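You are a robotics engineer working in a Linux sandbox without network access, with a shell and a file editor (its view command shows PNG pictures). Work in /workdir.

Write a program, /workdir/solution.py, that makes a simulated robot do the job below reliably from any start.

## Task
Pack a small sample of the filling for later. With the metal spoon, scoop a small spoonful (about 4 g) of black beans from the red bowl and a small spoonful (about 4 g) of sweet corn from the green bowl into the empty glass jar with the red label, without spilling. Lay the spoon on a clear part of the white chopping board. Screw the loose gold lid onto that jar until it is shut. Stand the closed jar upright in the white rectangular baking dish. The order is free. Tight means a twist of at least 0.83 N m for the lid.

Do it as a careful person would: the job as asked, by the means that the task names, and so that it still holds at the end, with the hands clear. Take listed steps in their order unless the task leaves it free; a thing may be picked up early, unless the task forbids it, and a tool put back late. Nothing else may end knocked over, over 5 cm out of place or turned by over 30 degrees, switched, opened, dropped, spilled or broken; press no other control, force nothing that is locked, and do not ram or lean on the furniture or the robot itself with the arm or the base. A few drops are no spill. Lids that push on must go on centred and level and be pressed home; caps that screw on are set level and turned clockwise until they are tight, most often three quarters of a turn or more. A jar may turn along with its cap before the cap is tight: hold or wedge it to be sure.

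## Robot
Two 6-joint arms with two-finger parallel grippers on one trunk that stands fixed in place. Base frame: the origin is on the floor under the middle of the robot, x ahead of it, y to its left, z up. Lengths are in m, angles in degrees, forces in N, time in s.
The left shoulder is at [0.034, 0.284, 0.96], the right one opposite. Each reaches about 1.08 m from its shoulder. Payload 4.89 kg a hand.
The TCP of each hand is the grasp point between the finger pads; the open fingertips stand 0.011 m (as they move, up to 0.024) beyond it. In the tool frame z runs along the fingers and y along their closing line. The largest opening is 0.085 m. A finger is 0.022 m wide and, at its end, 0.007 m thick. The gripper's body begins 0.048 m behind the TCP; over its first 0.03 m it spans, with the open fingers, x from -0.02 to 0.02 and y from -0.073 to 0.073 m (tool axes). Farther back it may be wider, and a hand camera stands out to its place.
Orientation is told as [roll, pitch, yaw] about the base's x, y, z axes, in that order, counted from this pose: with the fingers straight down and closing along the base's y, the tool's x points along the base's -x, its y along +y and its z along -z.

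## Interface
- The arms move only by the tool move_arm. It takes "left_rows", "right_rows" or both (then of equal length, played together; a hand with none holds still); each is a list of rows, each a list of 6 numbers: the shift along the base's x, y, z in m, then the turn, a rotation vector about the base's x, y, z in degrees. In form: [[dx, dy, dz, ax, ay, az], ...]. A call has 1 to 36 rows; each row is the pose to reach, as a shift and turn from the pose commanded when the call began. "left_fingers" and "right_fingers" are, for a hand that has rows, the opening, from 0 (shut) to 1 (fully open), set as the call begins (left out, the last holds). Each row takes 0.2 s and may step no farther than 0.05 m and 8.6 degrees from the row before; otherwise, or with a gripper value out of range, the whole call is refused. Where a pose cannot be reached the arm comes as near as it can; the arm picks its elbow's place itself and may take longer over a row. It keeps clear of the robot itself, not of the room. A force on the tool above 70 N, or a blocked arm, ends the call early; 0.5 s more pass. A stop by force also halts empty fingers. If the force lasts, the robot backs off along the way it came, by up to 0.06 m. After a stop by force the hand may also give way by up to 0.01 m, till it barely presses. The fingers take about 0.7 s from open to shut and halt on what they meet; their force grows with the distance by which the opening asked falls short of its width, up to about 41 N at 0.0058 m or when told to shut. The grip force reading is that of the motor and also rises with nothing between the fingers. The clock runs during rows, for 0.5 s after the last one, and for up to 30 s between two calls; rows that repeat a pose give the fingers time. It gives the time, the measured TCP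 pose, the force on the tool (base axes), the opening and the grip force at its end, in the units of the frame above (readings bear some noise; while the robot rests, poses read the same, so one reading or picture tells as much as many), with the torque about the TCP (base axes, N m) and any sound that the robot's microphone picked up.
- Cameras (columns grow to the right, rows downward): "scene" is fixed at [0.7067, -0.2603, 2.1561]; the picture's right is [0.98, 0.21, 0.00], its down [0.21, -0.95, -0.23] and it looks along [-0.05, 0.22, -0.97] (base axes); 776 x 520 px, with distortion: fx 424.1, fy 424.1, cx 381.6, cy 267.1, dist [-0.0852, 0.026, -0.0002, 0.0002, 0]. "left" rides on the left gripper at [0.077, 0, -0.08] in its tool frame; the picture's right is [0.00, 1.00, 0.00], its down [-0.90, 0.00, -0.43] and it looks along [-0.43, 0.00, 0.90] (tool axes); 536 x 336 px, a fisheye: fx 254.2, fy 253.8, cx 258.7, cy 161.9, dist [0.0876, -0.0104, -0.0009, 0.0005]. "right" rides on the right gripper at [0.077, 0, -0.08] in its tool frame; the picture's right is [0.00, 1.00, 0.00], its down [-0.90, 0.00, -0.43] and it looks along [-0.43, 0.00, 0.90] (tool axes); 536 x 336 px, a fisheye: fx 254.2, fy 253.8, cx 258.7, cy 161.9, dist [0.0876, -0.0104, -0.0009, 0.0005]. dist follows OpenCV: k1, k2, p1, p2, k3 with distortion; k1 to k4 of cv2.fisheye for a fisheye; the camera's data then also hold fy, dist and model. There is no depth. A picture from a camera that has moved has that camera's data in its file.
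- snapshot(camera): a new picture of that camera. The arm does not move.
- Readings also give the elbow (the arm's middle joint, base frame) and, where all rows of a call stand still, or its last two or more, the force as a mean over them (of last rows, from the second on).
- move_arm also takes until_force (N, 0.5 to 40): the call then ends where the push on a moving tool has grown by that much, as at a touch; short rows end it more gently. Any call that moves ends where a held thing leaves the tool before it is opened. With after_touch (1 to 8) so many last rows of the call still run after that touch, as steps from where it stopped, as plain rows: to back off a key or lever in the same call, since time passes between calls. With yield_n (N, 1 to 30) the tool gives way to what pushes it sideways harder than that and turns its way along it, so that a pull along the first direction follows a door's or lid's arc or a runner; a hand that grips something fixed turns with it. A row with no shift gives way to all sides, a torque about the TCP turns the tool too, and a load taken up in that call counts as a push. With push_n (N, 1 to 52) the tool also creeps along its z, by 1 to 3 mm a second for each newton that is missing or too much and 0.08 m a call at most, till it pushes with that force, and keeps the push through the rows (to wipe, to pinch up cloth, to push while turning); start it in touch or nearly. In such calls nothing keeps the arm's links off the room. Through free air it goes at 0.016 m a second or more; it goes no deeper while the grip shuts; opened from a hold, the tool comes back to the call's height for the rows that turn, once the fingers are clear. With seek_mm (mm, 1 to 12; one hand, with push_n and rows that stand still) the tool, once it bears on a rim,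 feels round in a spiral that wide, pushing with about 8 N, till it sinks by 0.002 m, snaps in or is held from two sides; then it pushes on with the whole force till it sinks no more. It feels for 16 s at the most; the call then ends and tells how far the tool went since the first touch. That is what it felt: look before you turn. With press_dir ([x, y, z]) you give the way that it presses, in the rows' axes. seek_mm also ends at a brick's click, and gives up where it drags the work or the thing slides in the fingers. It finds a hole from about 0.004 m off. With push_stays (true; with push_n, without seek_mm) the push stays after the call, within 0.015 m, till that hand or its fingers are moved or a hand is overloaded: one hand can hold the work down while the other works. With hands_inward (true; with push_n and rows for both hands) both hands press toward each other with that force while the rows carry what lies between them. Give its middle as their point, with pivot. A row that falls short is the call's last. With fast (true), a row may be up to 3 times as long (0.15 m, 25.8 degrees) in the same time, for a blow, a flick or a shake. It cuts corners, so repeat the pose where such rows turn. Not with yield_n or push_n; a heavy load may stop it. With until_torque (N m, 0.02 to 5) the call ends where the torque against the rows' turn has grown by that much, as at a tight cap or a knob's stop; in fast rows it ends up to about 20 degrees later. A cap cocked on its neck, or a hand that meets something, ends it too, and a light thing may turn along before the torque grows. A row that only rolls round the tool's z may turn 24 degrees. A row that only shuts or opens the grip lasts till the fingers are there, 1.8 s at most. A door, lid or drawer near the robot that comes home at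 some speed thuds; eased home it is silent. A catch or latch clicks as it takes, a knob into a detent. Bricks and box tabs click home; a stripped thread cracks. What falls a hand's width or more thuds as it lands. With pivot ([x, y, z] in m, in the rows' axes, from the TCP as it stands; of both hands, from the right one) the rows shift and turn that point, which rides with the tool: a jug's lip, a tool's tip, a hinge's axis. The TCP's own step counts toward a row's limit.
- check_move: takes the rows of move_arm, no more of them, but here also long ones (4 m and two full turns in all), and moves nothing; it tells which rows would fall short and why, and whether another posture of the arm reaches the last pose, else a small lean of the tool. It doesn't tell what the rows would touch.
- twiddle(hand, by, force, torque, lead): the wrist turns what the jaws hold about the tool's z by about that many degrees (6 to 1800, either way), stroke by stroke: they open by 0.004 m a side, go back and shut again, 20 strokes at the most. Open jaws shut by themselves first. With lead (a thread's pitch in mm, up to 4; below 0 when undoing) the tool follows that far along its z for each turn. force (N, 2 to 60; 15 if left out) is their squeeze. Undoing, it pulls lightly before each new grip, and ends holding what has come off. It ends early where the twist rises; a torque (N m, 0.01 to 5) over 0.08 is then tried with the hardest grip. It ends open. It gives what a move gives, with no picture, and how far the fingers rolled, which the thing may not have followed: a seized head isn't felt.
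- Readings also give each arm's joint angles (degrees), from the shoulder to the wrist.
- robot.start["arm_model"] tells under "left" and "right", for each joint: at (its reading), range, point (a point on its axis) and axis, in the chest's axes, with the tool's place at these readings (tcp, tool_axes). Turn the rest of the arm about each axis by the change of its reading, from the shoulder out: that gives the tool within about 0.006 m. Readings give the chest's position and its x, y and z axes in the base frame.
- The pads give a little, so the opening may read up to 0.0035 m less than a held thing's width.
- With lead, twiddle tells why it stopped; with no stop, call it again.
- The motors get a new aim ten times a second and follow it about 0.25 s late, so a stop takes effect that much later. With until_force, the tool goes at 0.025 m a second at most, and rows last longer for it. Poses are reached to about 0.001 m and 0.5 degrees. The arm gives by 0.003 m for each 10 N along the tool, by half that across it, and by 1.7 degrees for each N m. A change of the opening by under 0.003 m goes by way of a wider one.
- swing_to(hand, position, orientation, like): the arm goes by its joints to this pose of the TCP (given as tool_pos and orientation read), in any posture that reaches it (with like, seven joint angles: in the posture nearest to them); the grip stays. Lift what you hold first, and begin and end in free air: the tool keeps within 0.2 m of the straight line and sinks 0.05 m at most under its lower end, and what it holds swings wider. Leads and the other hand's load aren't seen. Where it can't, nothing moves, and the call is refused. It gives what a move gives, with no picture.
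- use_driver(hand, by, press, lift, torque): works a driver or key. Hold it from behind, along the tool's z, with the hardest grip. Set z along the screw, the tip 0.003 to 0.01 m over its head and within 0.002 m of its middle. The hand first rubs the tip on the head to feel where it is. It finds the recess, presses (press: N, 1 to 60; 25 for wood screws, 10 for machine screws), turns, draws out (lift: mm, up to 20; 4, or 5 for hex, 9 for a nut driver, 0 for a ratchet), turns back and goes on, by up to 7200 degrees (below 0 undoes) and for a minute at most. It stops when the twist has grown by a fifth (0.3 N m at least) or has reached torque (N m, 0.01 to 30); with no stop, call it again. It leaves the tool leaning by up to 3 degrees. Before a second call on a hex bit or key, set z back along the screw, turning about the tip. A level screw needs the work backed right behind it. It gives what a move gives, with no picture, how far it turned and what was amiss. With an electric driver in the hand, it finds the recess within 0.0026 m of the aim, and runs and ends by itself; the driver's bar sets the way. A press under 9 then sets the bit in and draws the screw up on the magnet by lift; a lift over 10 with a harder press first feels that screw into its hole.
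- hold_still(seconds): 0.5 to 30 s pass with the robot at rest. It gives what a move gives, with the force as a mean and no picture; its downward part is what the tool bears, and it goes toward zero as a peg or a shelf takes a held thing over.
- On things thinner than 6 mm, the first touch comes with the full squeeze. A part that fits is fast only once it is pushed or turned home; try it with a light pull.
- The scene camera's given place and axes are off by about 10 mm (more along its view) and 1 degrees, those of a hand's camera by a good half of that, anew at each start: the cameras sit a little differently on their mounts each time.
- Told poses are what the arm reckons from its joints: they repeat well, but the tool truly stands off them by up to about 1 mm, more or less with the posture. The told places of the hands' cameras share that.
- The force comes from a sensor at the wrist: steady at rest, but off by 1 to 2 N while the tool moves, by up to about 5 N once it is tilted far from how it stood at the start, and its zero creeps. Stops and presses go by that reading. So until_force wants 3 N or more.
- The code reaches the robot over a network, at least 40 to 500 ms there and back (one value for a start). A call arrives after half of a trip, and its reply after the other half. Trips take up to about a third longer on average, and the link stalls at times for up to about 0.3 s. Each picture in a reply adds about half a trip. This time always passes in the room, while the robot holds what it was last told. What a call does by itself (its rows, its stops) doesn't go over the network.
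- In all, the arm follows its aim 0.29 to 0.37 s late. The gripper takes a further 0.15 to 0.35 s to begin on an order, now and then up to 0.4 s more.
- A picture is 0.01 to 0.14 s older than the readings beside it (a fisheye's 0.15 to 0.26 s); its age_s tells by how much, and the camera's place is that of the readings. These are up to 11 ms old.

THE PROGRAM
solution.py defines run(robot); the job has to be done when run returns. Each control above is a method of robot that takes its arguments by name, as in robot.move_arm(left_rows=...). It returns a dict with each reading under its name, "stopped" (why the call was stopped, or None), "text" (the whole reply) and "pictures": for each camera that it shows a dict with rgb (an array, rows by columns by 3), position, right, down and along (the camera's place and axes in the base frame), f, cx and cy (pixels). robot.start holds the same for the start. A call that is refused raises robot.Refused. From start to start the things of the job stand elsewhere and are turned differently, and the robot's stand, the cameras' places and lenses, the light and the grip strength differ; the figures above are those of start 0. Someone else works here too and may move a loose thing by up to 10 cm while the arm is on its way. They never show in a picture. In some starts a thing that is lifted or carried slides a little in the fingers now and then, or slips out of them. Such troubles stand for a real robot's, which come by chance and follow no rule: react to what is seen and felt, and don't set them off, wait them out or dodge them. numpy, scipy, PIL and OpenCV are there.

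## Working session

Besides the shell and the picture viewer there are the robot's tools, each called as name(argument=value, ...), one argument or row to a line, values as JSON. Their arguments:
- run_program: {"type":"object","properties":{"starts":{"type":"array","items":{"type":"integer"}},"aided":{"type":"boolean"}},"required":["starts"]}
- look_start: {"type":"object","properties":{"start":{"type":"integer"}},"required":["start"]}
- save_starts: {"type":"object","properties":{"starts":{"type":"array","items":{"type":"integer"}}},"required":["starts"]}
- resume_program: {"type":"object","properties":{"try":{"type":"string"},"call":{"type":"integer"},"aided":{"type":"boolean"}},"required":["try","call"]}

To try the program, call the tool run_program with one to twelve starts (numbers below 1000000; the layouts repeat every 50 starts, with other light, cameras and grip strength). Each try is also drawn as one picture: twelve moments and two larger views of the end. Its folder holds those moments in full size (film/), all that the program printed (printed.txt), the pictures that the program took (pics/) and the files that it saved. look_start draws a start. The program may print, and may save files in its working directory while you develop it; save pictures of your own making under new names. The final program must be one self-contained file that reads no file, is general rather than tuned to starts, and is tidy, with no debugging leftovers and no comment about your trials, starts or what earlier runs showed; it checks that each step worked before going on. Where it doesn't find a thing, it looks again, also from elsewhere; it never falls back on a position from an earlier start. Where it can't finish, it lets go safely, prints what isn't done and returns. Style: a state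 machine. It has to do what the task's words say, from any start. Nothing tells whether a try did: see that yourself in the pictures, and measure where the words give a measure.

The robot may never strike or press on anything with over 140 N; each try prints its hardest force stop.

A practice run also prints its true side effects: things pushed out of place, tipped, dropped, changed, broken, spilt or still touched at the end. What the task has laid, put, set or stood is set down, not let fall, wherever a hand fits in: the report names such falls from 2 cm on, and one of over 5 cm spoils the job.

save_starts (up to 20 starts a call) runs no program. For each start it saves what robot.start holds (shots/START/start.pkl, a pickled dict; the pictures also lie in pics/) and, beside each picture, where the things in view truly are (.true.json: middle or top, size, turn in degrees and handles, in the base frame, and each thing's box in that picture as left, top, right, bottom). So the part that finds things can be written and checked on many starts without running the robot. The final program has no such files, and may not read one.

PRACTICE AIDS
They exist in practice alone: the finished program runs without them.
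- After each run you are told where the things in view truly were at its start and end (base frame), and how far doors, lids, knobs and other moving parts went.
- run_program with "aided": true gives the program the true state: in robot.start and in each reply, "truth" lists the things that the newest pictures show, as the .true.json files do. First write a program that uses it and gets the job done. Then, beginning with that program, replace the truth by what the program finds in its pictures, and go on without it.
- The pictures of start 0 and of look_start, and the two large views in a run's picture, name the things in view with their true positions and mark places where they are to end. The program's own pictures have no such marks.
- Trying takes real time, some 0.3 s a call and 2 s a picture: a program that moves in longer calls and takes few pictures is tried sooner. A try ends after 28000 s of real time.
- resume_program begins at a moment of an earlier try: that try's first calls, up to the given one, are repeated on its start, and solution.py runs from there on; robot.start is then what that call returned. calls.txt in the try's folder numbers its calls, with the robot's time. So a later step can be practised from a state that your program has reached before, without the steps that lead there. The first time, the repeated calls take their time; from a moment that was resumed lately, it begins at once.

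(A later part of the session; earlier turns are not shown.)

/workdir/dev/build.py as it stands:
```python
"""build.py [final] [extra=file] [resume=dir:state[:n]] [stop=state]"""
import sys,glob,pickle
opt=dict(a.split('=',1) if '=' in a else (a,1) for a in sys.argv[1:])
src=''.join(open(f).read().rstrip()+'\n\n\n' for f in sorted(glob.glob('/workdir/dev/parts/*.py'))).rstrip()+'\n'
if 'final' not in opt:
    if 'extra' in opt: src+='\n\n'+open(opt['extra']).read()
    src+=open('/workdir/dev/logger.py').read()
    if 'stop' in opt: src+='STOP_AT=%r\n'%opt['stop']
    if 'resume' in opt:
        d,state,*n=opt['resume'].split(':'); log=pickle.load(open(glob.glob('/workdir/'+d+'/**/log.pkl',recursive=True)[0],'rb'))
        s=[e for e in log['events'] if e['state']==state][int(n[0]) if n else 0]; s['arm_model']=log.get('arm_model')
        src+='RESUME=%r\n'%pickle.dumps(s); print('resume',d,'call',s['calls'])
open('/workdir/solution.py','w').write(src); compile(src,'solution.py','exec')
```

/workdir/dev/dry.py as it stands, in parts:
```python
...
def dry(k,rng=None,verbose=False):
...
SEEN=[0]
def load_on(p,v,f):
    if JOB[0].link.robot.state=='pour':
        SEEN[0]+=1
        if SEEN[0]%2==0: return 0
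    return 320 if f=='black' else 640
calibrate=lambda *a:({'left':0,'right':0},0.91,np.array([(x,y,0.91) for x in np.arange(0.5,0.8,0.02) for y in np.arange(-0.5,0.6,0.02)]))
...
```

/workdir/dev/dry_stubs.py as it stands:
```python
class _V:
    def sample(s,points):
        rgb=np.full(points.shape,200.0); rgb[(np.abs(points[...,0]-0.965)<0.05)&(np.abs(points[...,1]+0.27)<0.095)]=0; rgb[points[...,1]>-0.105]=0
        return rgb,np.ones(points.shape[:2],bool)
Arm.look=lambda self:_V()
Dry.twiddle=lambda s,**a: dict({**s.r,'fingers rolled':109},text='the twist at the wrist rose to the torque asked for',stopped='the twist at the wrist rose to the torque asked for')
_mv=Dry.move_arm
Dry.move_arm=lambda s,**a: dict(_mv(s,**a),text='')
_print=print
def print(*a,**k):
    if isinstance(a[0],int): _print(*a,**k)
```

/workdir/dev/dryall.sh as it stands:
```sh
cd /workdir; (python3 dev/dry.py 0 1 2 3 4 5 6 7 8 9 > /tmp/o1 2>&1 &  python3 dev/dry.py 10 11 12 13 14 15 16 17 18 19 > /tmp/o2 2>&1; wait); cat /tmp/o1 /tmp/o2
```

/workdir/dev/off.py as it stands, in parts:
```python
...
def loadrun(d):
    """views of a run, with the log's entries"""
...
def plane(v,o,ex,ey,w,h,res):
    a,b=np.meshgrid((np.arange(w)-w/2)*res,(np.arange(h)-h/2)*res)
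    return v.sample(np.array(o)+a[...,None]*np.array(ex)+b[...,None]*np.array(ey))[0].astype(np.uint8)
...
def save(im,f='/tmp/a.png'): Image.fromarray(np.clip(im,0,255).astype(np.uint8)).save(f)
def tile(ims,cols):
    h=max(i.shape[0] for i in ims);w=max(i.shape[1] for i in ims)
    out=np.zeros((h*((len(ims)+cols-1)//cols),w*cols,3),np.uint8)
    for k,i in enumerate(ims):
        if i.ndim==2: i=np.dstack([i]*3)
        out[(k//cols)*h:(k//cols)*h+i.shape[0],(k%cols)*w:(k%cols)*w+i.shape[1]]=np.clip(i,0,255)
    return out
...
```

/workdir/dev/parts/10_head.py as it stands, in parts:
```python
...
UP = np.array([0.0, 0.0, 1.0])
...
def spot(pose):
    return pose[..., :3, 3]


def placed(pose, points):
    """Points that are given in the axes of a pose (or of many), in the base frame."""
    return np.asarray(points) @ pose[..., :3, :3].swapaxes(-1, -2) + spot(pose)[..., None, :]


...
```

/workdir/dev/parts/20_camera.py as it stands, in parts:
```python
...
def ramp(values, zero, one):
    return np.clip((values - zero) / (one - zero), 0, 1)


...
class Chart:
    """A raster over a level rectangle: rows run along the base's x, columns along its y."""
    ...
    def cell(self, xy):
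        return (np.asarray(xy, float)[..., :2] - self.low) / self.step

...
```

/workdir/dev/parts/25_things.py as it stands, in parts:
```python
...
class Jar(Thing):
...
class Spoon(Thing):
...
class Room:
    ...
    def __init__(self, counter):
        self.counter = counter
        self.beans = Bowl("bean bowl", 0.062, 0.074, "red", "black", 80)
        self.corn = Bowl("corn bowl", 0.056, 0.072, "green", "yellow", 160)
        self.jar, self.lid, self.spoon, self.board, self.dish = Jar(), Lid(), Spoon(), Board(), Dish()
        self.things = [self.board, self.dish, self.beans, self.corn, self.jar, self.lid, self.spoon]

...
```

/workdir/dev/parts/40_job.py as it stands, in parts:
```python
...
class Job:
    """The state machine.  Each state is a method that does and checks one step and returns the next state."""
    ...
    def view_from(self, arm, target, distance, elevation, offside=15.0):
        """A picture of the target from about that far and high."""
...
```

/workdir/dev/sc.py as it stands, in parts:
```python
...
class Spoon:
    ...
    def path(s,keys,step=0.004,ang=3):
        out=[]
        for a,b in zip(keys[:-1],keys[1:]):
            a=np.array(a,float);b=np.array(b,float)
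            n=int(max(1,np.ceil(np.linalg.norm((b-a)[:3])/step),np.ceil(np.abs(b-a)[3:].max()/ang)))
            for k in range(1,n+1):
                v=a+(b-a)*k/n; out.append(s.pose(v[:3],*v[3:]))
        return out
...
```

View /tmp/a.png

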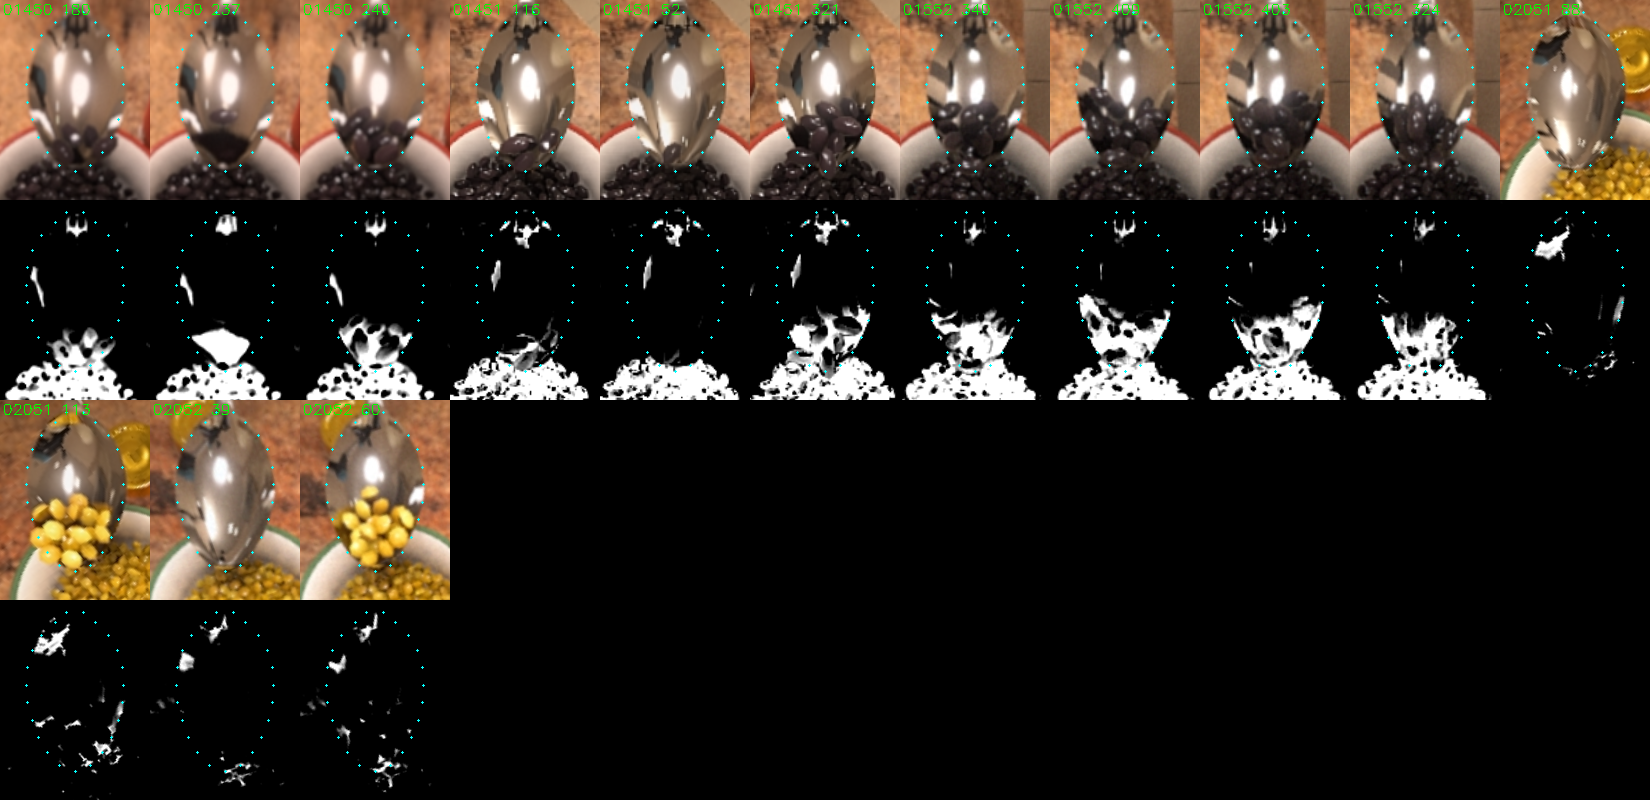

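```bash
cd /workdir && cat /tmp/t24.py; python3 /tmp/t24.py; ls -t /tmp/*.png | head -3
```

```text
import sys; sys.path.insert(0,'/workdir/dev')
exec(open('/workdir/dev/off.py').read())
ims=[]
for d in ('runs/014_start50','runs/014_start51','runs/015_start52'):
    vs,log=loadrun(d)
    for v in vs:
        if 'in jar' in v.tag and v.hand=='left':
            P=v.log['belief']['jar']
            if apart(v.origin,spot(P))>0.03: continue
            im=plane(v,spot(P)+0.008*UP,(1,0,0),(0,-1,0),360,360,0.0003); ims.append(im)
            pts=Chart.around(spot(P),0.054,0.0003).points(P[2,3]+0.008)[:360,:360]
            t=[v.sample(pts,v.tints[k])[0].T[::-1] for k in('black','yellow')]
            ims.append(np.dstack([t[1]*255,t[1]*255,t[0]*255]))
            print(d,v.file[-12:],(v.origin-spot(P)).round(3))
save(tile(ims,4),'/tmp/injar.png')
runs/015_start52 100_left.png [ 0.001 -0.005  0.292]
runs/015_start52 128_left.png [ 0.001 -0.003  0.292]
/tmp/injar.png
/tmp/a.png
/tmp/jar.png
```

View /tmp/injar.png

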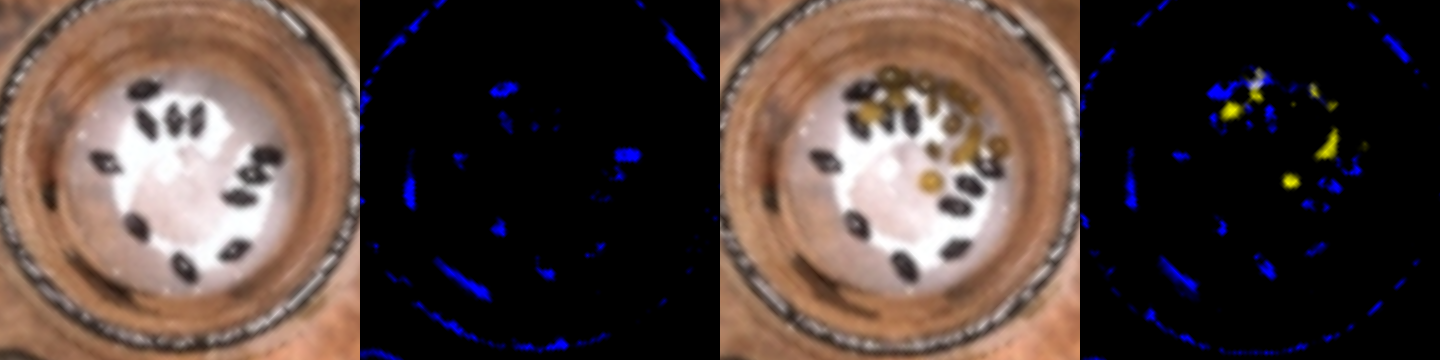

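```bash
cd /workdir && cat > /tmp/t43.py <<'E'
import sys; sys.path.insert(0,'/workdir/dev')
exec(open('/workdir/dev/off.py').read())
def mask(P,view,filling):
    chart = Chart((0.03, -0.026), (0.102, 0.026), 0.0005)
    points = placed(P, chart.points(0.013))
    inside = np.zeros(chart.shape, np.uint8)
    rim = np.concatenate([Spoon.edge[10:], (Spoon.edge[10:] * (1, -1, 1))[::-1]])
    cv2.fillPoly(inside, [np.round(chart.cell(rim)[:, ::-1]).astype(np.int32)], 1)
    rgb=view.sample(points)[0]
    if filling=='black':
        light=np.log(rgb[...,:2].mean(2)+6); ref=np.median(light[20:60][inside[20:60]>0])
        t=ramp(light-ref,-0.4,-0.6)
    else: t=view.sample(points,view.tints[filling])[0]
    disk=cv2.getStructuringElement(cv2.MORPH_ELLIPSE,(7,7))
    t=cv2.morphologyEx(cv2.morphologyEx(t.astype(np.float32),cv2.MORPH_CLOSE,disk)*inside,cv2.MORPH_OPEN,disk)
    t[:44]=0
    return rgb,t
ims=[]
for d in sys.argv[1:]:
    vs,log=loadrun(d)
    for v in vs:
        if v.hand=='left' and v.tag.startswith('load') and 'spoon' in v.log:
          for f in ({v.tag.split()[1],'black'} if d[5:8]=='020' else [v.tag.split()[1]]):
            P=v.log['spoon']; rgb,t=mask(P,v,f); im=cv2.resize(np.vstack([rgb,np.dstack([t*255]*3)]),None,fx=1.3,fy=1.3).astype(np.uint8)
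            cv2.putText(im,'%s %d>%d'%(d[-2:],load_on(P,v,f),t.sum()/4),(2,14),0,0.5,(0,255,0),1); ims.append(im)
save(tile(ims,12))
E
python3 /tmp/t43.py runs/012* runs/014* runs/015* runs/020*
```

```text
(no output)
```

View /tmp/a.png

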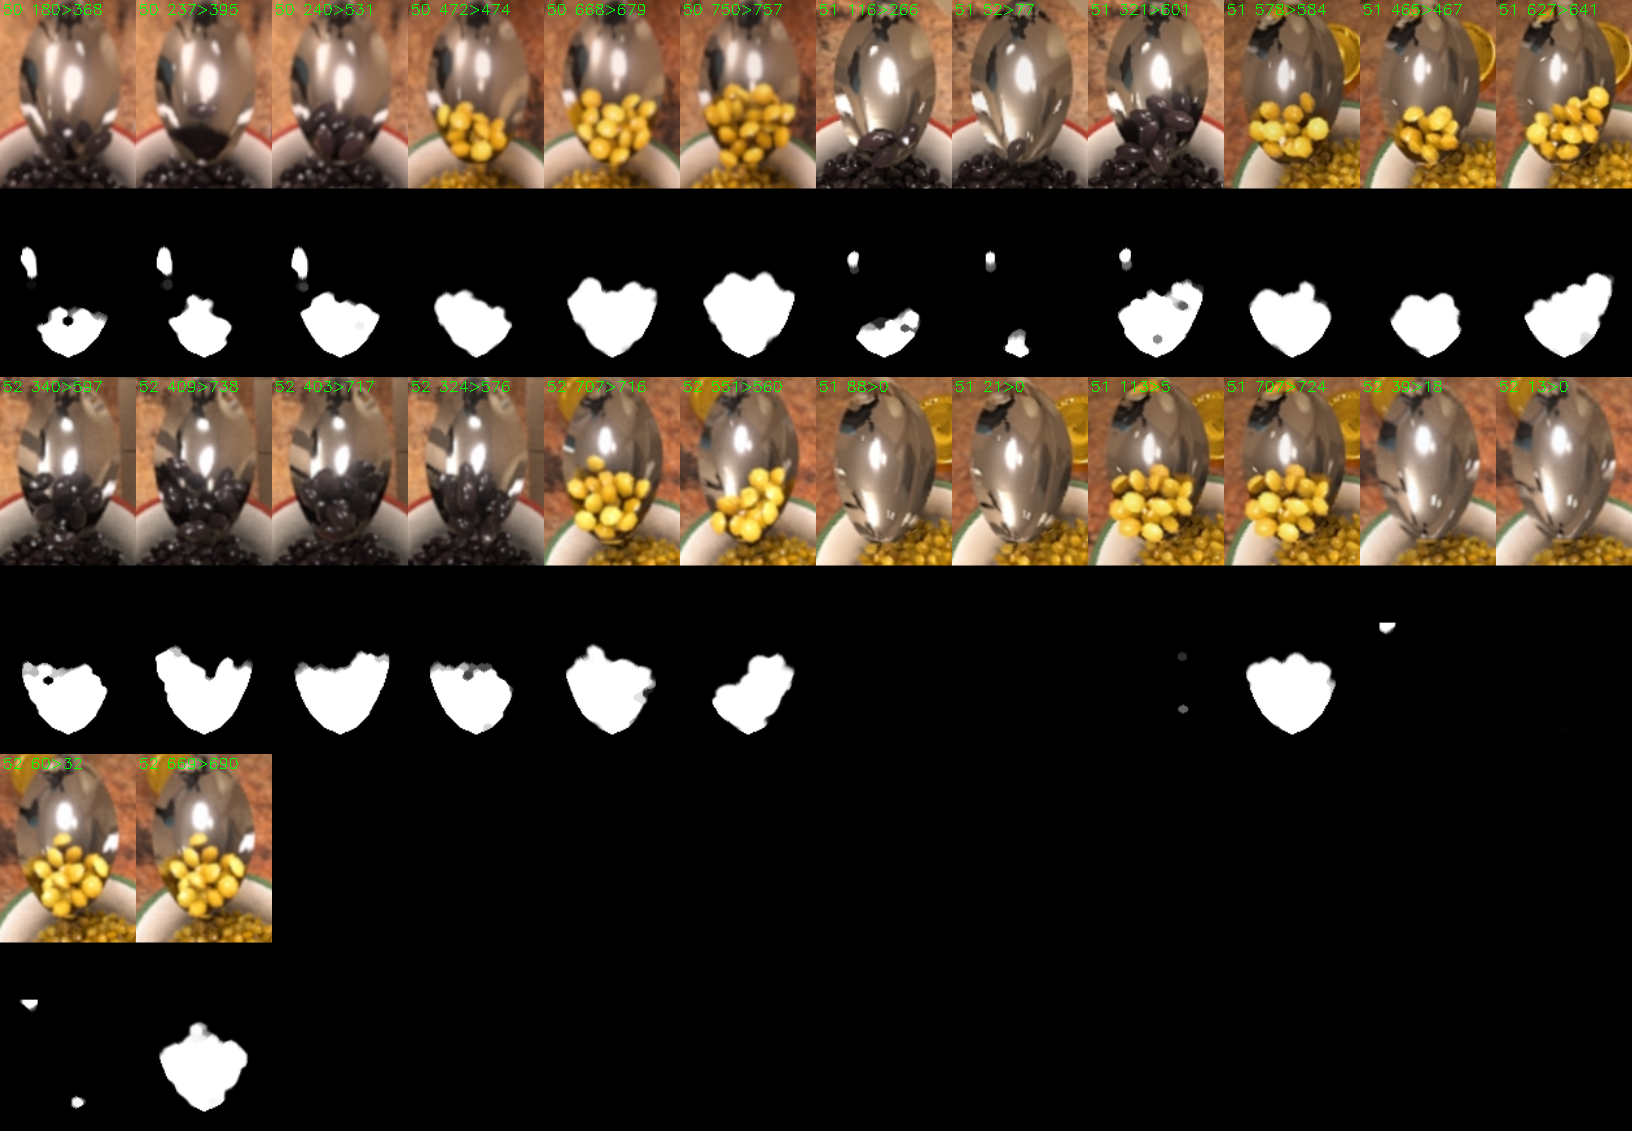

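```bash
cd /workdir && python3 - <<'E'
def span(s,a,b,new):
    i=s.index(a); j=s.index(b,i) if b else len(s); return s[:i]+new+s[j:]
p='dev/parts/35_ways.py'; s=open(p).read()
s=span(s,'def load_on',None,'''def load_mask(spoon_pose, view, filling):
    """A chart of the spoon's bowl, and where on it the filling lies; reflections in its back part are left out."""
    chart = Chart((0.03, -0.026), (0.102, 0.026), 0.0005)
    points = chart.points(0.013)
    rim = np.concatenate([Spoon.edge[10:], (Spoon.edge[10:] * (1, -1, 1))[::-1]])
    inside = cv2.fillPoly(np.zeros(chart.shape, np.uint8), [np.round(chart.cell(rim)[:, ::-1]).astype(np.int32)], 1) > 0
    if filling == "black":
        light = view.sample(placed(spoon_pose, points))[0][..., :2].mean(2) + 6
        covered = light < 0.6 * np.median(light[inside & (points[..., 0] < 0.06)])
    else:
        covered = view.sample(placed(spoon_pose, points), view.tints[filling])[0] > 0.5
    disk = cv2.getStructuringElement(cv2.MORPH_ELLIPSE, (7, 7))
    covered = ndimage.binary_opening(ndimage.binary_closing(covered, disk) & inside, disk)
    return chart, ndimage.binary_propagation(covered & (points[..., 0] > 0.07), mask=covered)


def load_on(spoon_pose, view, filling):
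    """The area of the spoon's bowl that the filling covers, in square mm."""
    chart, covered = load_mask(spoon_pose, view, filling)
    return float(covered.sum() * (1000 * chart.step) ** 2)
''')
open(p,'w').write(s)
p='dev/parts/25_things.py'; s=open(p).read()
s=s.replace('"red", "black", 80)','"red", "black", 140)').replace('"green", "yellow", 160)','"green", "yellow", 165)')
open(p,'w').write(s)
p='dev/dry.py'; s=open(p).read()
s=s.replace("320 if f=='black' else 640","560 if f=='black' else 660")
open(p,'w').write(s)
E
cat > dev/x_injar.py <<'E'
_pour=Job.pour
def pour(self):
    r=_pour(self)
    if not self.spoonful:
        TAG[0]='in jar'
        with contextlib.suppress(Trouble): self.view_from(self.left, self.room.jar.place + Jar.height * UP, 0.13, 90, 22)
    return r
Job.pour=pour
E
cat > dev/loads.py <<'E'
import sys; sys.path.insert(0,'/workdir/dev')
exec(open('/workdir/dev/off.py').read())
ims=[]
for d in sys.argv[1:]:
    vs,log=loadrun(d)
    for v in vs:
        if v.hand=='left' and v.tag.startswith('load') and 'spoon' in v.log:
            P=v.log['spoon']; f=v.tag.split()[1]; ch,m=load_mask(P,v,f); im=v.sample(placed(P,ch.points(0.013)))[0].astype(np.uint8)
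            im=cv2.resize(im,None,fx=1.5,fy=1.5); cs,_=cv2.findContours(cv2.resize(m.astype(np.uint8),None,fx=1.5,fy=1.5),cv2.RETR_LIST,cv2.CHAIN_APPROX_NONE); cv2.drawContours(im,cs,-1,(0,255,255),1)
            cv2.putText(im,'%s %.0f %d'%(d.split('start')[1],1000*float(v.tag.split()[2]),m.sum()/4),(2,14),0,0.5,(0,255,0),1); ims.append(im)
        if v.hand=='left' and v.tag=='in jar':
            ims.append(plane(v,spot(v.log['belief']['jar'])+0.008*UP,(1,0,0),(0,-1,0),158,218,0.00048))
save(tile(ims,10))
E
python3 dev/loads.py runs/014* runs/015* runs/020*; python3 dev/dry.py 0 7; python3 dev/build.py extra=dev/x_injar.py
```

```text
0 survey 116 | pick_spoo 25 | pass_spoo 51 | scoop 69 | pour 55 | scoop 45 | pour 80 | lay_spoon 87 | hold_jar 39 | pick_lid 32 | set_lid 73 | tighten 45 | grip_jar 71 | carry_jar 106
7 survey 114 | pick_spoo 31 | pass_spoo 53 | scoop 69 | pour 67 | scoop 48 | pour 64 | lay_spoon 87 | hold_jar 39 | pick_lid 32 | set_lid 70 | tighten 37 | grip_jar 69 | carry_jar 115
```

run_program(
  starts=[57,63,54,55],
  aided=true,
)

```text
start 57: the program ran to its end; ended at 374 s after 134 calls; force stops 0; side effects: none; picture: runs/021_start57/film.png
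truly, at the start (base frame, m): spoon middle [0.618, 0.378, 0.919], turned 171.0 degrees; bean bowl middle [0.668, 0.109, 0.947], turned -87.0 degrees; sauce jar middle [0.537, -0.19, 0.989], turned -150.0 degrees; corn bowl middle [0.715, -0.345, 0.946], turned 91.0 degrees; chopping board top [0.96, -0.27, 0.919], turned -88.0 degrees; dish top [0.968, 0.171, 0.916], turned -116.0 degrees; lid middle [0.6, -0.3, 0.917], turned -90.0 degrees
truly, at the end (base frame, m): spoon middle [0.881, -0.229, 0.928], turned 78.0 degrees; bean bowl middle [0.668, 0.109, 0.947], turned -87.0 degrees; sauce jar middle [0.951, 0.178, 0.995], turned -176.0 degrees; corn bowl middle [0.715, -0.345, 0.946], turned 91.0 degrees; chopping board top [0.96, -0.27, 0.919], turned -88.0 degrees; dish top [0.968, 0.171, 0.916], turned -116.0 degrees
truly, parts that move: top drawer unit drawer slides from 0 (shut) to 475 (open) mm: 0 at the start, 0 to 0 on the way, 0 at the end; gas range front left knob turns from 0 (shut) to 160 (open) degrees: 0 at the start, 0 to 0 on the way, 0 at the end; second drawer unit drawer slides from 0 (shut) to 475 (open) mm: 0 at the start, 0 to 0 on the way, 0 at the end; dial turns from 0 (shut) to 355 (open) degrees: 0 at the start, 0 to 0 on the way, 0 at the end
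['beans in the jar', 'corn in the jar', 'jar in the dish', 'lid tight', 'spoon on the board']

start 63: the program ran to its end; ended at 369 s after 129 calls; force stops 0; side effects: none; picture: runs/021_start63/film.png
truly, at the start (base frame, m): spoon middle [0.638, 0.454, 0.919], turned 85.0 degrees; bean bowl middle [0.683, 0.143, 0.947], turned -111.0 degrees; sauce jar middle [0.614, -0.008, 0.989], turned 179.0 degrees; corn bowl middle [0.678, -0.24, 0.946], turned -2.0 degrees; chopping board top [0.96, -0.32, 0.919], turned -88.0 degrees; dish top [0.89, 0.174, 0.916], turned -87.0 degrees
truly, at the end (base frame, m): spoon middle [0.88, -0.277, 0.928], turned 77.0 degrees; bean bowl middle [0.683, 0.143, 0.947], turned -111.0 degrees; sauce jar middle [0.868, 0.212, 0.995], turned 165.0 degrees; corn bowl middle [0.678, -0.24, 0.946], turned -2.0 degrees; chopping board top [0.96, -0.32, 0.919], turned -88.0 degrees; dish top [0.89, 0.174, 0.916], turned -87.0 degrees; lid middle [0.868, 0.212, 1.07], turned 72.0 degrees; baking dish middle [0.89, 0.174, 0.94], turned -87.0 degrees; jalapeno piece middle [0.987, -0.24, 0.923], turned -90.0 degrees; chopping board middle [0.96, -0.3, 0.914], turned -88.0 degrees; jalapeno piece middle [1.047, -0.345, 0.922], turned -91.0 degrees; jalapeno piece middle [1.001, -0.374, 0.921], turned -91.0 degrees
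truly, parts that move: top drawer unit drawer slides from 0 (shut) to 475 (open) mm: 0 at the start, 0 to 0 on the way, 0 at the end; dial turns from 0 (shut) to 355 (open) degrees: 0 at the start, 0 to 0 on the way, 0 at the end
['beans in the jar', 'corn in the jar', 'jar in the dish', 'lid tight', 'spoon on the board']

start 54: the program ran to its end; ended at 429 s after 145 calls; force stops 0; side effects: none; picture: runs/021_start54/film.png
truly, at the start (base frame, m): spoon middle [0.576, 0.582, 0.919], turned 123.0 degrees; bean bowl middle [0.463, 0.24, 0.947], turned -66.0 degrees; sauce jar middle [0.576, 0.081, 0.989], turned -84.0 degrees; corn bowl middle [0.629, -0.149, 0.946], turned -20.0 degrees; chopping board top [0.86, -0.22, 0.919], turned -88.0 degrees; dish top [0.886, 0.254, 0.916], turned -52.0 degrees; lid middle [0.5, -0.25, 0.917], turned -90.0 degrees
truly, at the end (base frame, m): spoon middle [0.784, -0.178, 0.928], turned 77.0 degrees; bean bowl middle [0.463, 0.24, 0.947], turned -66.0 degrees; sauce jar middle [0.872, 0.243, 0.995], turned 26.0 degrees; corn bowl middle [0.629, -0.149, 0.946], turned -20.0 degrees; chopping board top [0.86, -0.22, 0.919], turned -88.0 degrees; dish top [0.886, 0.254, 0.916], turned -52.0 degrees; lid middle [0.872, 0.243, 1.071], turned 20.0 degrees; jalapeno piece middle [0.887, -0.14, 0.923], turned -90.0 degrees; baking dish middle [0.886, 0.254, 0.94], turned -52.0 degrees; jalapeno piece middle [0.878, -0.153, 0.921], turned -82.0 degrees; jalapeno piece middle [0.887, -0.158, 0.924], turned -90.0 degrees; chopping board middle [0.86, -0.2, 0.914], turned -88.0 degrees; lid middle [1.185, 0.035, 1.004], turned -102.0 degrees; jalapeno piece middle [0.947, -0.245, 0.922],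 turned -91.0 degrees; cumin jar middle [1.185, 0.035, 0.96], turned -102.0 degrees; lid middle [1.2, -0.05, 1.004], turned -85.0 degrees
truly, parts that move: top drawer unit drawer slides from 0 (shut) to 475 (open) mm: 0 at the start, 0 to 0 on the way, 0 at the end; second drawer unit drawer slides from 0 (shut) to 475 (open) mm: 0 at the start, 0 to 0 on the way, 0 at the end; dial turns from 0 (shut) to 355 (open) degrees: 0 at the start, 0 to 0 on the way, 0 at the end
['beans in the jar', 'corn in the jar', 'jar in the dish', 'lid tight', 'spoon on the board']

start 55: the program ran to its end; ended at 548 s after 224 calls; force stops 0; side effects: sauce jar tipped; picture: runs/021_start55/film.png
truly, at the start (base frame, m): spoon middle [0.637, 0.455, 0.919], turned 77.0 degrees; bean bowl middle [0.512, 0.343, 0.947], turned 96.0 degrees; sauce jar middle [0.702, 0.042, 0.989], turned -40.0 degrees; corn bowl middle [0.557, -0.143, 0.946], turned -174.0 degrees; chopping board top [0.91, -0.27, 0.919], turned -88.0 degrees; dish top [0.931, 0.178, 0.916], turned -80.0 degrees; lid middle [0.55, -0.3, 0.917], turned -90.0 degrees
truly, at the end (base frame, m): spoon middle [0.832, -0.231, 0.928], turned 77.0 degrees; bean bowl middle [0.512, 0.343, 0.947], turned 96.0 degrees; sauce jar middle [0.91, 0.234, 0.953], turned -114.0 degrees; corn bowl middle [0.557, -0.143, 0.946], turned -174.0 degrees; chopping board top [0.91, -0.27, 0.919], turned -88.0 degrees; dish top [0.931, 0.178, 0.916], turned -80.0 degrees; baking dish middle [0.931, 0.178, 0.94], turned -80.0 degrees; lid middle [0.979, 0.204, 0.953], turned -114.0 degrees; cheese bowl middle [1.025, 0.505, 0.948], turned -90.0 degrees; dial middle [1.21, 0.28, 0.958], turned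 to 0.0 degrees (shut 0.0, open 355.0); kitchen timer middle [1.21, 0.28, 0.927], turned -80.0 degrees; jalapeno piece middle [0.937, -0.19, 0.923], turned -90.0 degrees; jalapeno piece middle [0.922, -0.207, 0.922], turned -92.0 degrees; jalapeno piece middle [0.937, -0.209, 0.924], turned -90.0 degrees; jalapeno piece middle [0.908, -0.221, 0.922], turned -89.0 degrees; jalapeno piece middle [0.9, -0.228, 0.928], turned -99.0 degrees
truly, parts that move: top drawer unit drawer slides from 0 (shut) to 475 (open) mm: 0 at the start, 0 to 0 on the way, 0 at the end; dial turns from 0 (shut) to 355 (open) degrees: 0 at the start, 0 to 0 on the way, 0 at the end
['beans in the jar', 'corn in the jar', 'lid tight', 'spoon on the board']
```

```bash
cd /workdir; for d in runs/021_start55; do echo $d; sed -n '/== hold_jar/,$p' $(find $d -name log.txt) | cut -c1-220 | head -60; done; for d in runs/021*; do echo $d; grep -E "^load|^[a-z_]+:|SHORT|rolled|sound|heard" $(find $d -name log.txt) | cut -c1-160 | head -24; done; python3 dev/loads.py runs/021*
```

```text
runs/021_start55
== hold_jar t=196 call=81
  202 own view 36 0.72 off [0. 0. 0.] true off [ 0.1 -1. ]
  205 own view 37 0.68 off [0. 0. 0.] true off [ 0.1 -1. ]
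== pick_lid t=210 call=87
  214 locate lid True views [38] best 1.11 rest 1.11 1.11 0.11 [ 0.547  -0.2997] 0 err [-3.   0.3]
== set_lid t=222 call=93
  232 stop [move_arm] stopped in row 6 (right hand): the force on the tool changed by as muc L [0.6971 0.042  0.9985] [-1.5 -0.2  0.6] R [0.701  0.0424 1.0907] [-0.3 -0.2  0.4]
  push: lid at 0.0075 [0.1, 0.3, 1.2] [-0.05, -0.04, 0.02] [ 0.8 -3.5]
  237 stop [move_arm] stopped in row 1 (right hand): it sank and bears again, or is held fro L [0.6971 0.0422 0.9985] [-2.2  0.2  0.7] R [0.7017 0.0391 1.0831] [0.1 0.3 1.2]
  push: lid at 0.0080 [-3.6, 1.2, 5.2] [-0.11, -0.01, 0.07] [-0.5 -3.8]
  push: lid at 0.0087 [-5.6, 2.4, 6.5] [-0.35, 0.01, 0.08] [-1.6 -3.2]
  push: lid at 0.0091 [-4.7, 6.0, 6.1] [-0.09, 0.07, 0.04] [-1.6 -2.2]
  push: lid at 0.0095 [-1.6, 7.0, 5.1] [-0.01, 0.03, -0.02] [-0.9 -1. ]
== tighten t=247 call=101
  253 SHORT right miss [ 2. -4. -2.] at [0.7025, 0.0383, 1.0788] [0.2, -0.1, -0.3] q [25.7, 42.6, 0.0, 40.4, 83.1, 89.8, 26.0] ["right joints allow a turn about the tool's z of: [150.0, -200.0]"]
  rolled 80.0 3 gaps 0.0733 0.0739
  269 stop [twiddle] the twist at the wrist rose to the torque asked for L [0.6971 0.0423 0.9986] [-1.8  0.6  0.5] R [0.7015 0.0413 1.0797] [-0.1  0.5 -0.1]
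== grip_jar t=280 call=109
  285 locate dish True views [39] best 1.14 rest 1.14 1.14 0.70 [0.9305 0.1791] 100 err [-0.5  1.1]
  292 own view 40 0.70 off [0. 2. 0.] true off [1.6 0.6]
  295 own view 41 0.67 off [0.  0.  1.5] true off [ 1.7 -1.4]
== carry_jar t=302 call=119
  311 locate dish True views [42] best 1.03 rest 1.03 1.03 0.60 [0.9313 0.1737] 100 err [ 0.3 -4.3]
  314 SHORT left miss [-2. -0. 19.] at [0.9022, 0.1752, 1.0518] [-1.2, -52.8, 0.8] q [9.3, 39.0, 0.0, 77.0, 168.5, 96.8, 6.1] ["left joints allow a turn about the tool's z of: [180.0, -170.0]"]
carry_jar: the left arm fell short of its goal
== recover t=314 call=123
  317 SHORT left miss [  3.  -0. -19.] at [0.9048, 0.1749, 1.0724] [0.6, -55.2, -0.4] q [9.7, 38.5, 0.0, 76.3, 169.5, 98.3, 5.4] ["left joints allow a turn about the tool's z of: [180.0, -170.0]"]
== carry_jar t=317 call=124
  320 locate dish True views [43] best 0.98 rest 0.98 0.98 0.59 [0.9297 0.1742] 100 err [-1.3 -3.8]
  324 SHORT left miss [-1.  0. 19.] at [0.9036, 0.1706, 1.0514] [-1.6, -52.4, 1.0] q [9.6, 39.3, 0.0, 76.3, 167.7, 96.8, 6.5] ["left joints allow a turn about the tool's z of: [180.0, -170.0]"]
carry_jar: the left arm fell short of its goal
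== recover t=324 call=128
  327 SHORT left miss [  2.   0. -19.] at [0.9059, 0.1707, 1.0727] [-0.1, -55.1, -0.3] q [9.8, 38.7, 0.0, 75.8, 169.2, 97.7, 5.5] ["left joints allow a turn about the tool's z of: [180.0, -170.0]"]
== carry_jar t=327 call=129
  330 locate dish True views [44] best 0.94 rest 0.94 0.94 0.58 [0.9294 0.1732] 100 err [-1.6 -4.8]
  334 SHORT left miss [-3. -0. 19.] at [0.9009, 0.1706, 1.0512] [-0.8, -52.4, 0.9] q [9.9, 39.1, 0.0, 76.6, 167.7, 97.7, 6.6] ["left joints allow a turn about the tool's z of: [180.0, -170.0]"]
carry_jar: the left arm fell short of its goal
== recover t=334 call=133
  336 SHORT left miss [  3.  -0. -19.] at [0.9039, 0.1702, 1.0724] [0.5, -55.1, -0.3] q [10.1, 38.6, 0.0, 76.0, 169.2, 98.6, 5.7] ["left joints allow a turn about the tool's z of: [180.0, -170.0]"]
== carry_jar t=336 call=134
  339 locate dish True views [45] best 0.93 rest 0.93 0.93 0.58 [0.9291 0.1734] 100 err [-1.9 -4.6]
  343 SHORT left miss [-2.  0. 20.] at [0.901, 0.1695, 1.052] [-1.2, -52.7, 0.9] q [9.8, 39.1, 0.0, 76.7, 168.1, 97.3, 6.5] ["left joints allow a turn about the tool's z of: [180.0, -170.0]"]
carry_jar: the left arm fell short of its goal
== recover t=343 call=138
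  345 SHORT left miss [  2.  -0. -20.] at [0.9034, 0.1693, 1.072] [0.1, -55.1, -0.2] q [10.1, 38.5, 0.0, 76.1, 169.4, 98.2, 5.7] ["left joints allow a turn about the tool's z of: [180.0, -170.0]"]
== carry_jar t=345 call=139
  349 locate dish True views [46] best 1.00 rest 1.00 1.00 0.61 [0.9298 0.1736] 100 err [-1.2 -4.4]
  352 SHORT left miss [-2. -0. 20.] at [0.9008, 0.1696, 1.0523] [-1.3, -52.8, 1.2] q [9.8, 39.1, 0.0, 76.8, 168.2, 97.4, 6.7] ["left joints allow a turn about the tool's z of: [180.0, -170.0]"]
carry_jar: the left arm fell short of its goal
== recover t=352 call=143
  355 SHORT left miss [  2.   0. -21.] at [0.9028, 0.1697, 1.0716] [-0.1, -55.0, 0.1] q [10.0, 38.4, 0.0, 76.3, 169.4, 98.2, 5.8] ["left joints allow a turn about the tool's z of: [180.0, -170.0]"]
== carry_jar t=355 call=144
  359 locate dish True views [47] best 1.02 rest 1.02 1.02 0.60 [0.9315 0.1739] 99 err [ 0.5 -4.1]
  362 SHORT left miss [-2.  1. 20.] at [0.9017, 0.1708, 1.0529] [-0.9, -52.8, 1.0] q [9.8, 39.2, 0.0, 76.6, 168.1, 97.7, 6.6] ["left joints allow a turn about the tool's z of: [180.0, -170.0]"]
carry_jar: the left arm fell short of its goal
== recover t=362 call=148
  365 SHORT left miss [  2.  -0. -21.] at [0.9037, 0.1706, 1.072] [0.6, -55.1, -0.5] q [10.0, 38.5, 0.0, 76.1, 169.3, 98.4, 5.5] ["left joints allow a turn about the tool's z of: [180.0, -170.0]"]
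== carry_jar t=365 call=149
  368 locate dish True views [48] best 1.00 rest 1.00 1.00 0.57 [0.9317 0.1739] 99 err [ 0.7 -4.1]
  371 SHORT left miss [-1.  0. 21.] at [0.9041, 0.171, 1.0533] [-1.0, -52.7, 1.0] q [9.8, 39.4, 0.0, 76.0, 167.7, 97.6, 6.6] ["left joints allow a turn about the tool's z of: [180.0, -170.0]"]
runs/021_start54
load bean bowl black depth 0.0050 -> 0.23 g (31)
load bean bowl black depth 0.0050 -> 4.79 g (670)
load jar black depth 0.0050 -> 4.37 g (611)
load jar black depth 0.0050 -> 0.00 g (0)
load corn bowl yellow depth 0.0050 -> 0.00 g (0)
load corn bowl yellow depth 0.0050 -> 3.48 g (574)
load jar yellow depth 0.0050 -> 3.15 g (519)
load jar yellow depth 0.0050 -> 0.00 g (0)
  255 SHORT right miss [ 2. -2. -4.] at [0.5852, 0.0838, 1.0966] [0.0, -0.2, 90.0] q [33.1, 31.6, 0.0, 56.0, 87.7, 89.8, -56.9] ["right joints allow a turn abou
  276 SHORT right miss [ 3. -2. -4.] at [0.5854, 0.0844, 1.0967] [0.2, -0.3, 90.0] q [33.1, 31.8, 0.0, 55.6, 87.5, 89.7, -56.9] ["right joints allow a turn abou
retake_lid: the right hand finds no clear route
  305 SHORT right miss [-0. -0. -4.] at [0.576, 0.078, 1.0925] [-0.2, 1.1, 88.3] q [33.6, 30.4, 0.0, 58.3, 88.3, 91.1, -54.7] ["right joints allow a turn about 
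  341 SHORT right miss [ 2. -3. -3.] at [0.5804, 0.079, 1.0771] [0.0, 0.1, -0.1] q [33.1, 30.7, 0.0, 60.2, 90.8, 89.9, 33.1] ["right joints allow a turn about t
  rolled 245.0 4 gaps 0.0732 0.074
runs/021_start55
load bean bowl black depth 0.0050 -> 0.00 g (0)
load bean bowl black depth 0.0050 -> 3.54 g (495)
load jar black depth 0.0050 -> 2.37 g (332)
load jar black depth 0.0050 -> 0.00 g (0)
load corn bowl yellow depth 0.0050 -> 0.00 g (0)
load corn bowl yellow depth 0.0050 -> 3.68 g (608)
load jar yellow depth 0.0050 -> 3.47 g (571)
load jar yellow depth 0.0050 -> 0.00 g (0)
  253 SHORT right miss [ 2. -4. -2.] at [0.7025, 0.0383, 1.0788] [0.2, -0.1, -0.3] q [25.7, 42.6, 0.0, 40.4, 83.1, 89.8, 26.0] ["right joints allow a turn about
  rolled 80.0 3 gaps 0.0733 0.0739
  314 SHORT left miss [-2. -0. 19.] at [0.9022, 0.1752, 1.0518] [-1.2, -52.8, 0.8] q [9.3, 39.0, 0.0, 77.0, 168.5, 96.8, 6.1] ["left joints allow a turn about t
carry_jar: the left arm fell short of its goal
  317 SHORT left miss [  3.  -0. -19.] at [0.9048, 0.1749, 1.0724] [0.6, -55.2, -0.4] q [9.7, 38.5, 0.0, 76.3, 169.5, 98.3, 5.4] ["left joints allow a turn abou
  324 SHORT left miss [-1.  0. 19.] at [0.9036, 0.1706, 1.0514] [-1.6, -52.4, 1.0] q [9.6, 39.3, 0.0, 76.3, 167.7, 96.8, 6.5] ["left joints allow a turn about t
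carry_jar: the left arm fell short of its goal
  327 SHORT left miss [  2.   0. -19.] at [0.9059, 0.1707, 1.0727] [-0.1, -55.1, -0.3] q [9.8, 38.7, 0.0, 75.8, 169.2, 97.7, 5.5] ["left joints allow a turn abo
  334 SHORT left miss [-3. -0. 19.] at [0.9009, 0.1706, 1.0512] [-0.8, -52.4, 0.9] q [9.9, 39.1, 0.0, 76.6, 167.7, 97.7, 6.6] ["left joints allow a turn about t
carry_jar: the left arm fell short of its goal
  336 SHORT left miss [  3.  -0. -19.] at [0.9039, 0.1702, 1.0724] [0.5, -55.1, -0.3] q [10.1, 38.6, 0.0, 76.0, 169.2, 98.6, 5.7] ["left joints allow a turn abo
  343 SHORT left miss [-2.  0. 20.] at [0.901, 0.1695, 1.052] [-1.2, -52.7, 0.9] q [9.8, 39.1, 0.0, 76.7, 168.1, 97.3, 6.5] ["left joints allow a turn about the
carry_jar: the left arm fell short of its goal
  345 SHORT left miss [  2.  -0. -20.] at [0.9034, 0.1693, 1.072] [0.1, -55.1, -0.2] q [10.1, 38.5, 0.0, 76.1, 169.4, 98.2, 5.7] ["left joints allow a turn abou
  352 SHORT left miss [-2. -0. 20.] at [0.9008, 0.1696, 1.0523] [-1.3, -52.8, 1.2] q [9.8, 39.1, 0.0, 76.8, 168.2, 97.4, 6.7] ["left joints allow a turn about t
carry_jar: the left arm fell short of its goal
runs/021_start57
load bean bowl black depth 0.0050 -> 0.48 g (67)
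load bean bowl black depth 0.0050 -> 5.09 g (712)
load bean bowl black depth 0.0042 -> 4.53 g (634)
load jar black depth 0.0042 -> 4.76 g (666)
load jar black depth 0.0042 -> 0.16 g (22)
load corn bowl yellow depth 0.0050 -> 0.00 g (0)
load corn bowl yellow depth 0.0050 -> 3.52 g (581)
load jar yellow depth 0.0050 -> 3.03 g (500)
load jar yellow depth 0.0050 -> 0.00 g (0)
  286 SHORT right miss [ 1. -3. -2.] at [0.538, -0.1939, 1.0796] [0.7, 0.0, -0.4] q [10.3, 3.1, 0.0, 96.1, 99.3, 89.3, 10.7] ["right joints allow a turn about t
  rolled 77.0 3 gaps 0.0732 0.0735
runs/021_start63
load bean bowl black depth 0.0050 -> 0.26 g (37)
load bean bowl black depth 0.0050 -> 4.75 g (665)
load jar black depth 0.0050 -> 4.49 g (628)
load jar black depth 0.0050 -> 0.60 g (84)
load corn bowl yellow depth 0.0050 -> 0.00 g (0)
load corn bowl yellow depth 0.0050 -> 4.38 g (723)
load jar yellow depth 0.0050 -> 3.87 g (638)
load jar yellow depth 0.0050 -> 0.00 g (0)
  287 SHORT right miss [ 1. -6. -2.] at [0.6161, -0.0142, 1.0798] [0.4, 0.1, -0.5] q [24.7, 25.5, 0.0, 67.7, 93.2, 89.6, 25.2] ["right joints allow a turn about
  rolled 80.0 3 gaps 0.0732 0.0748
```

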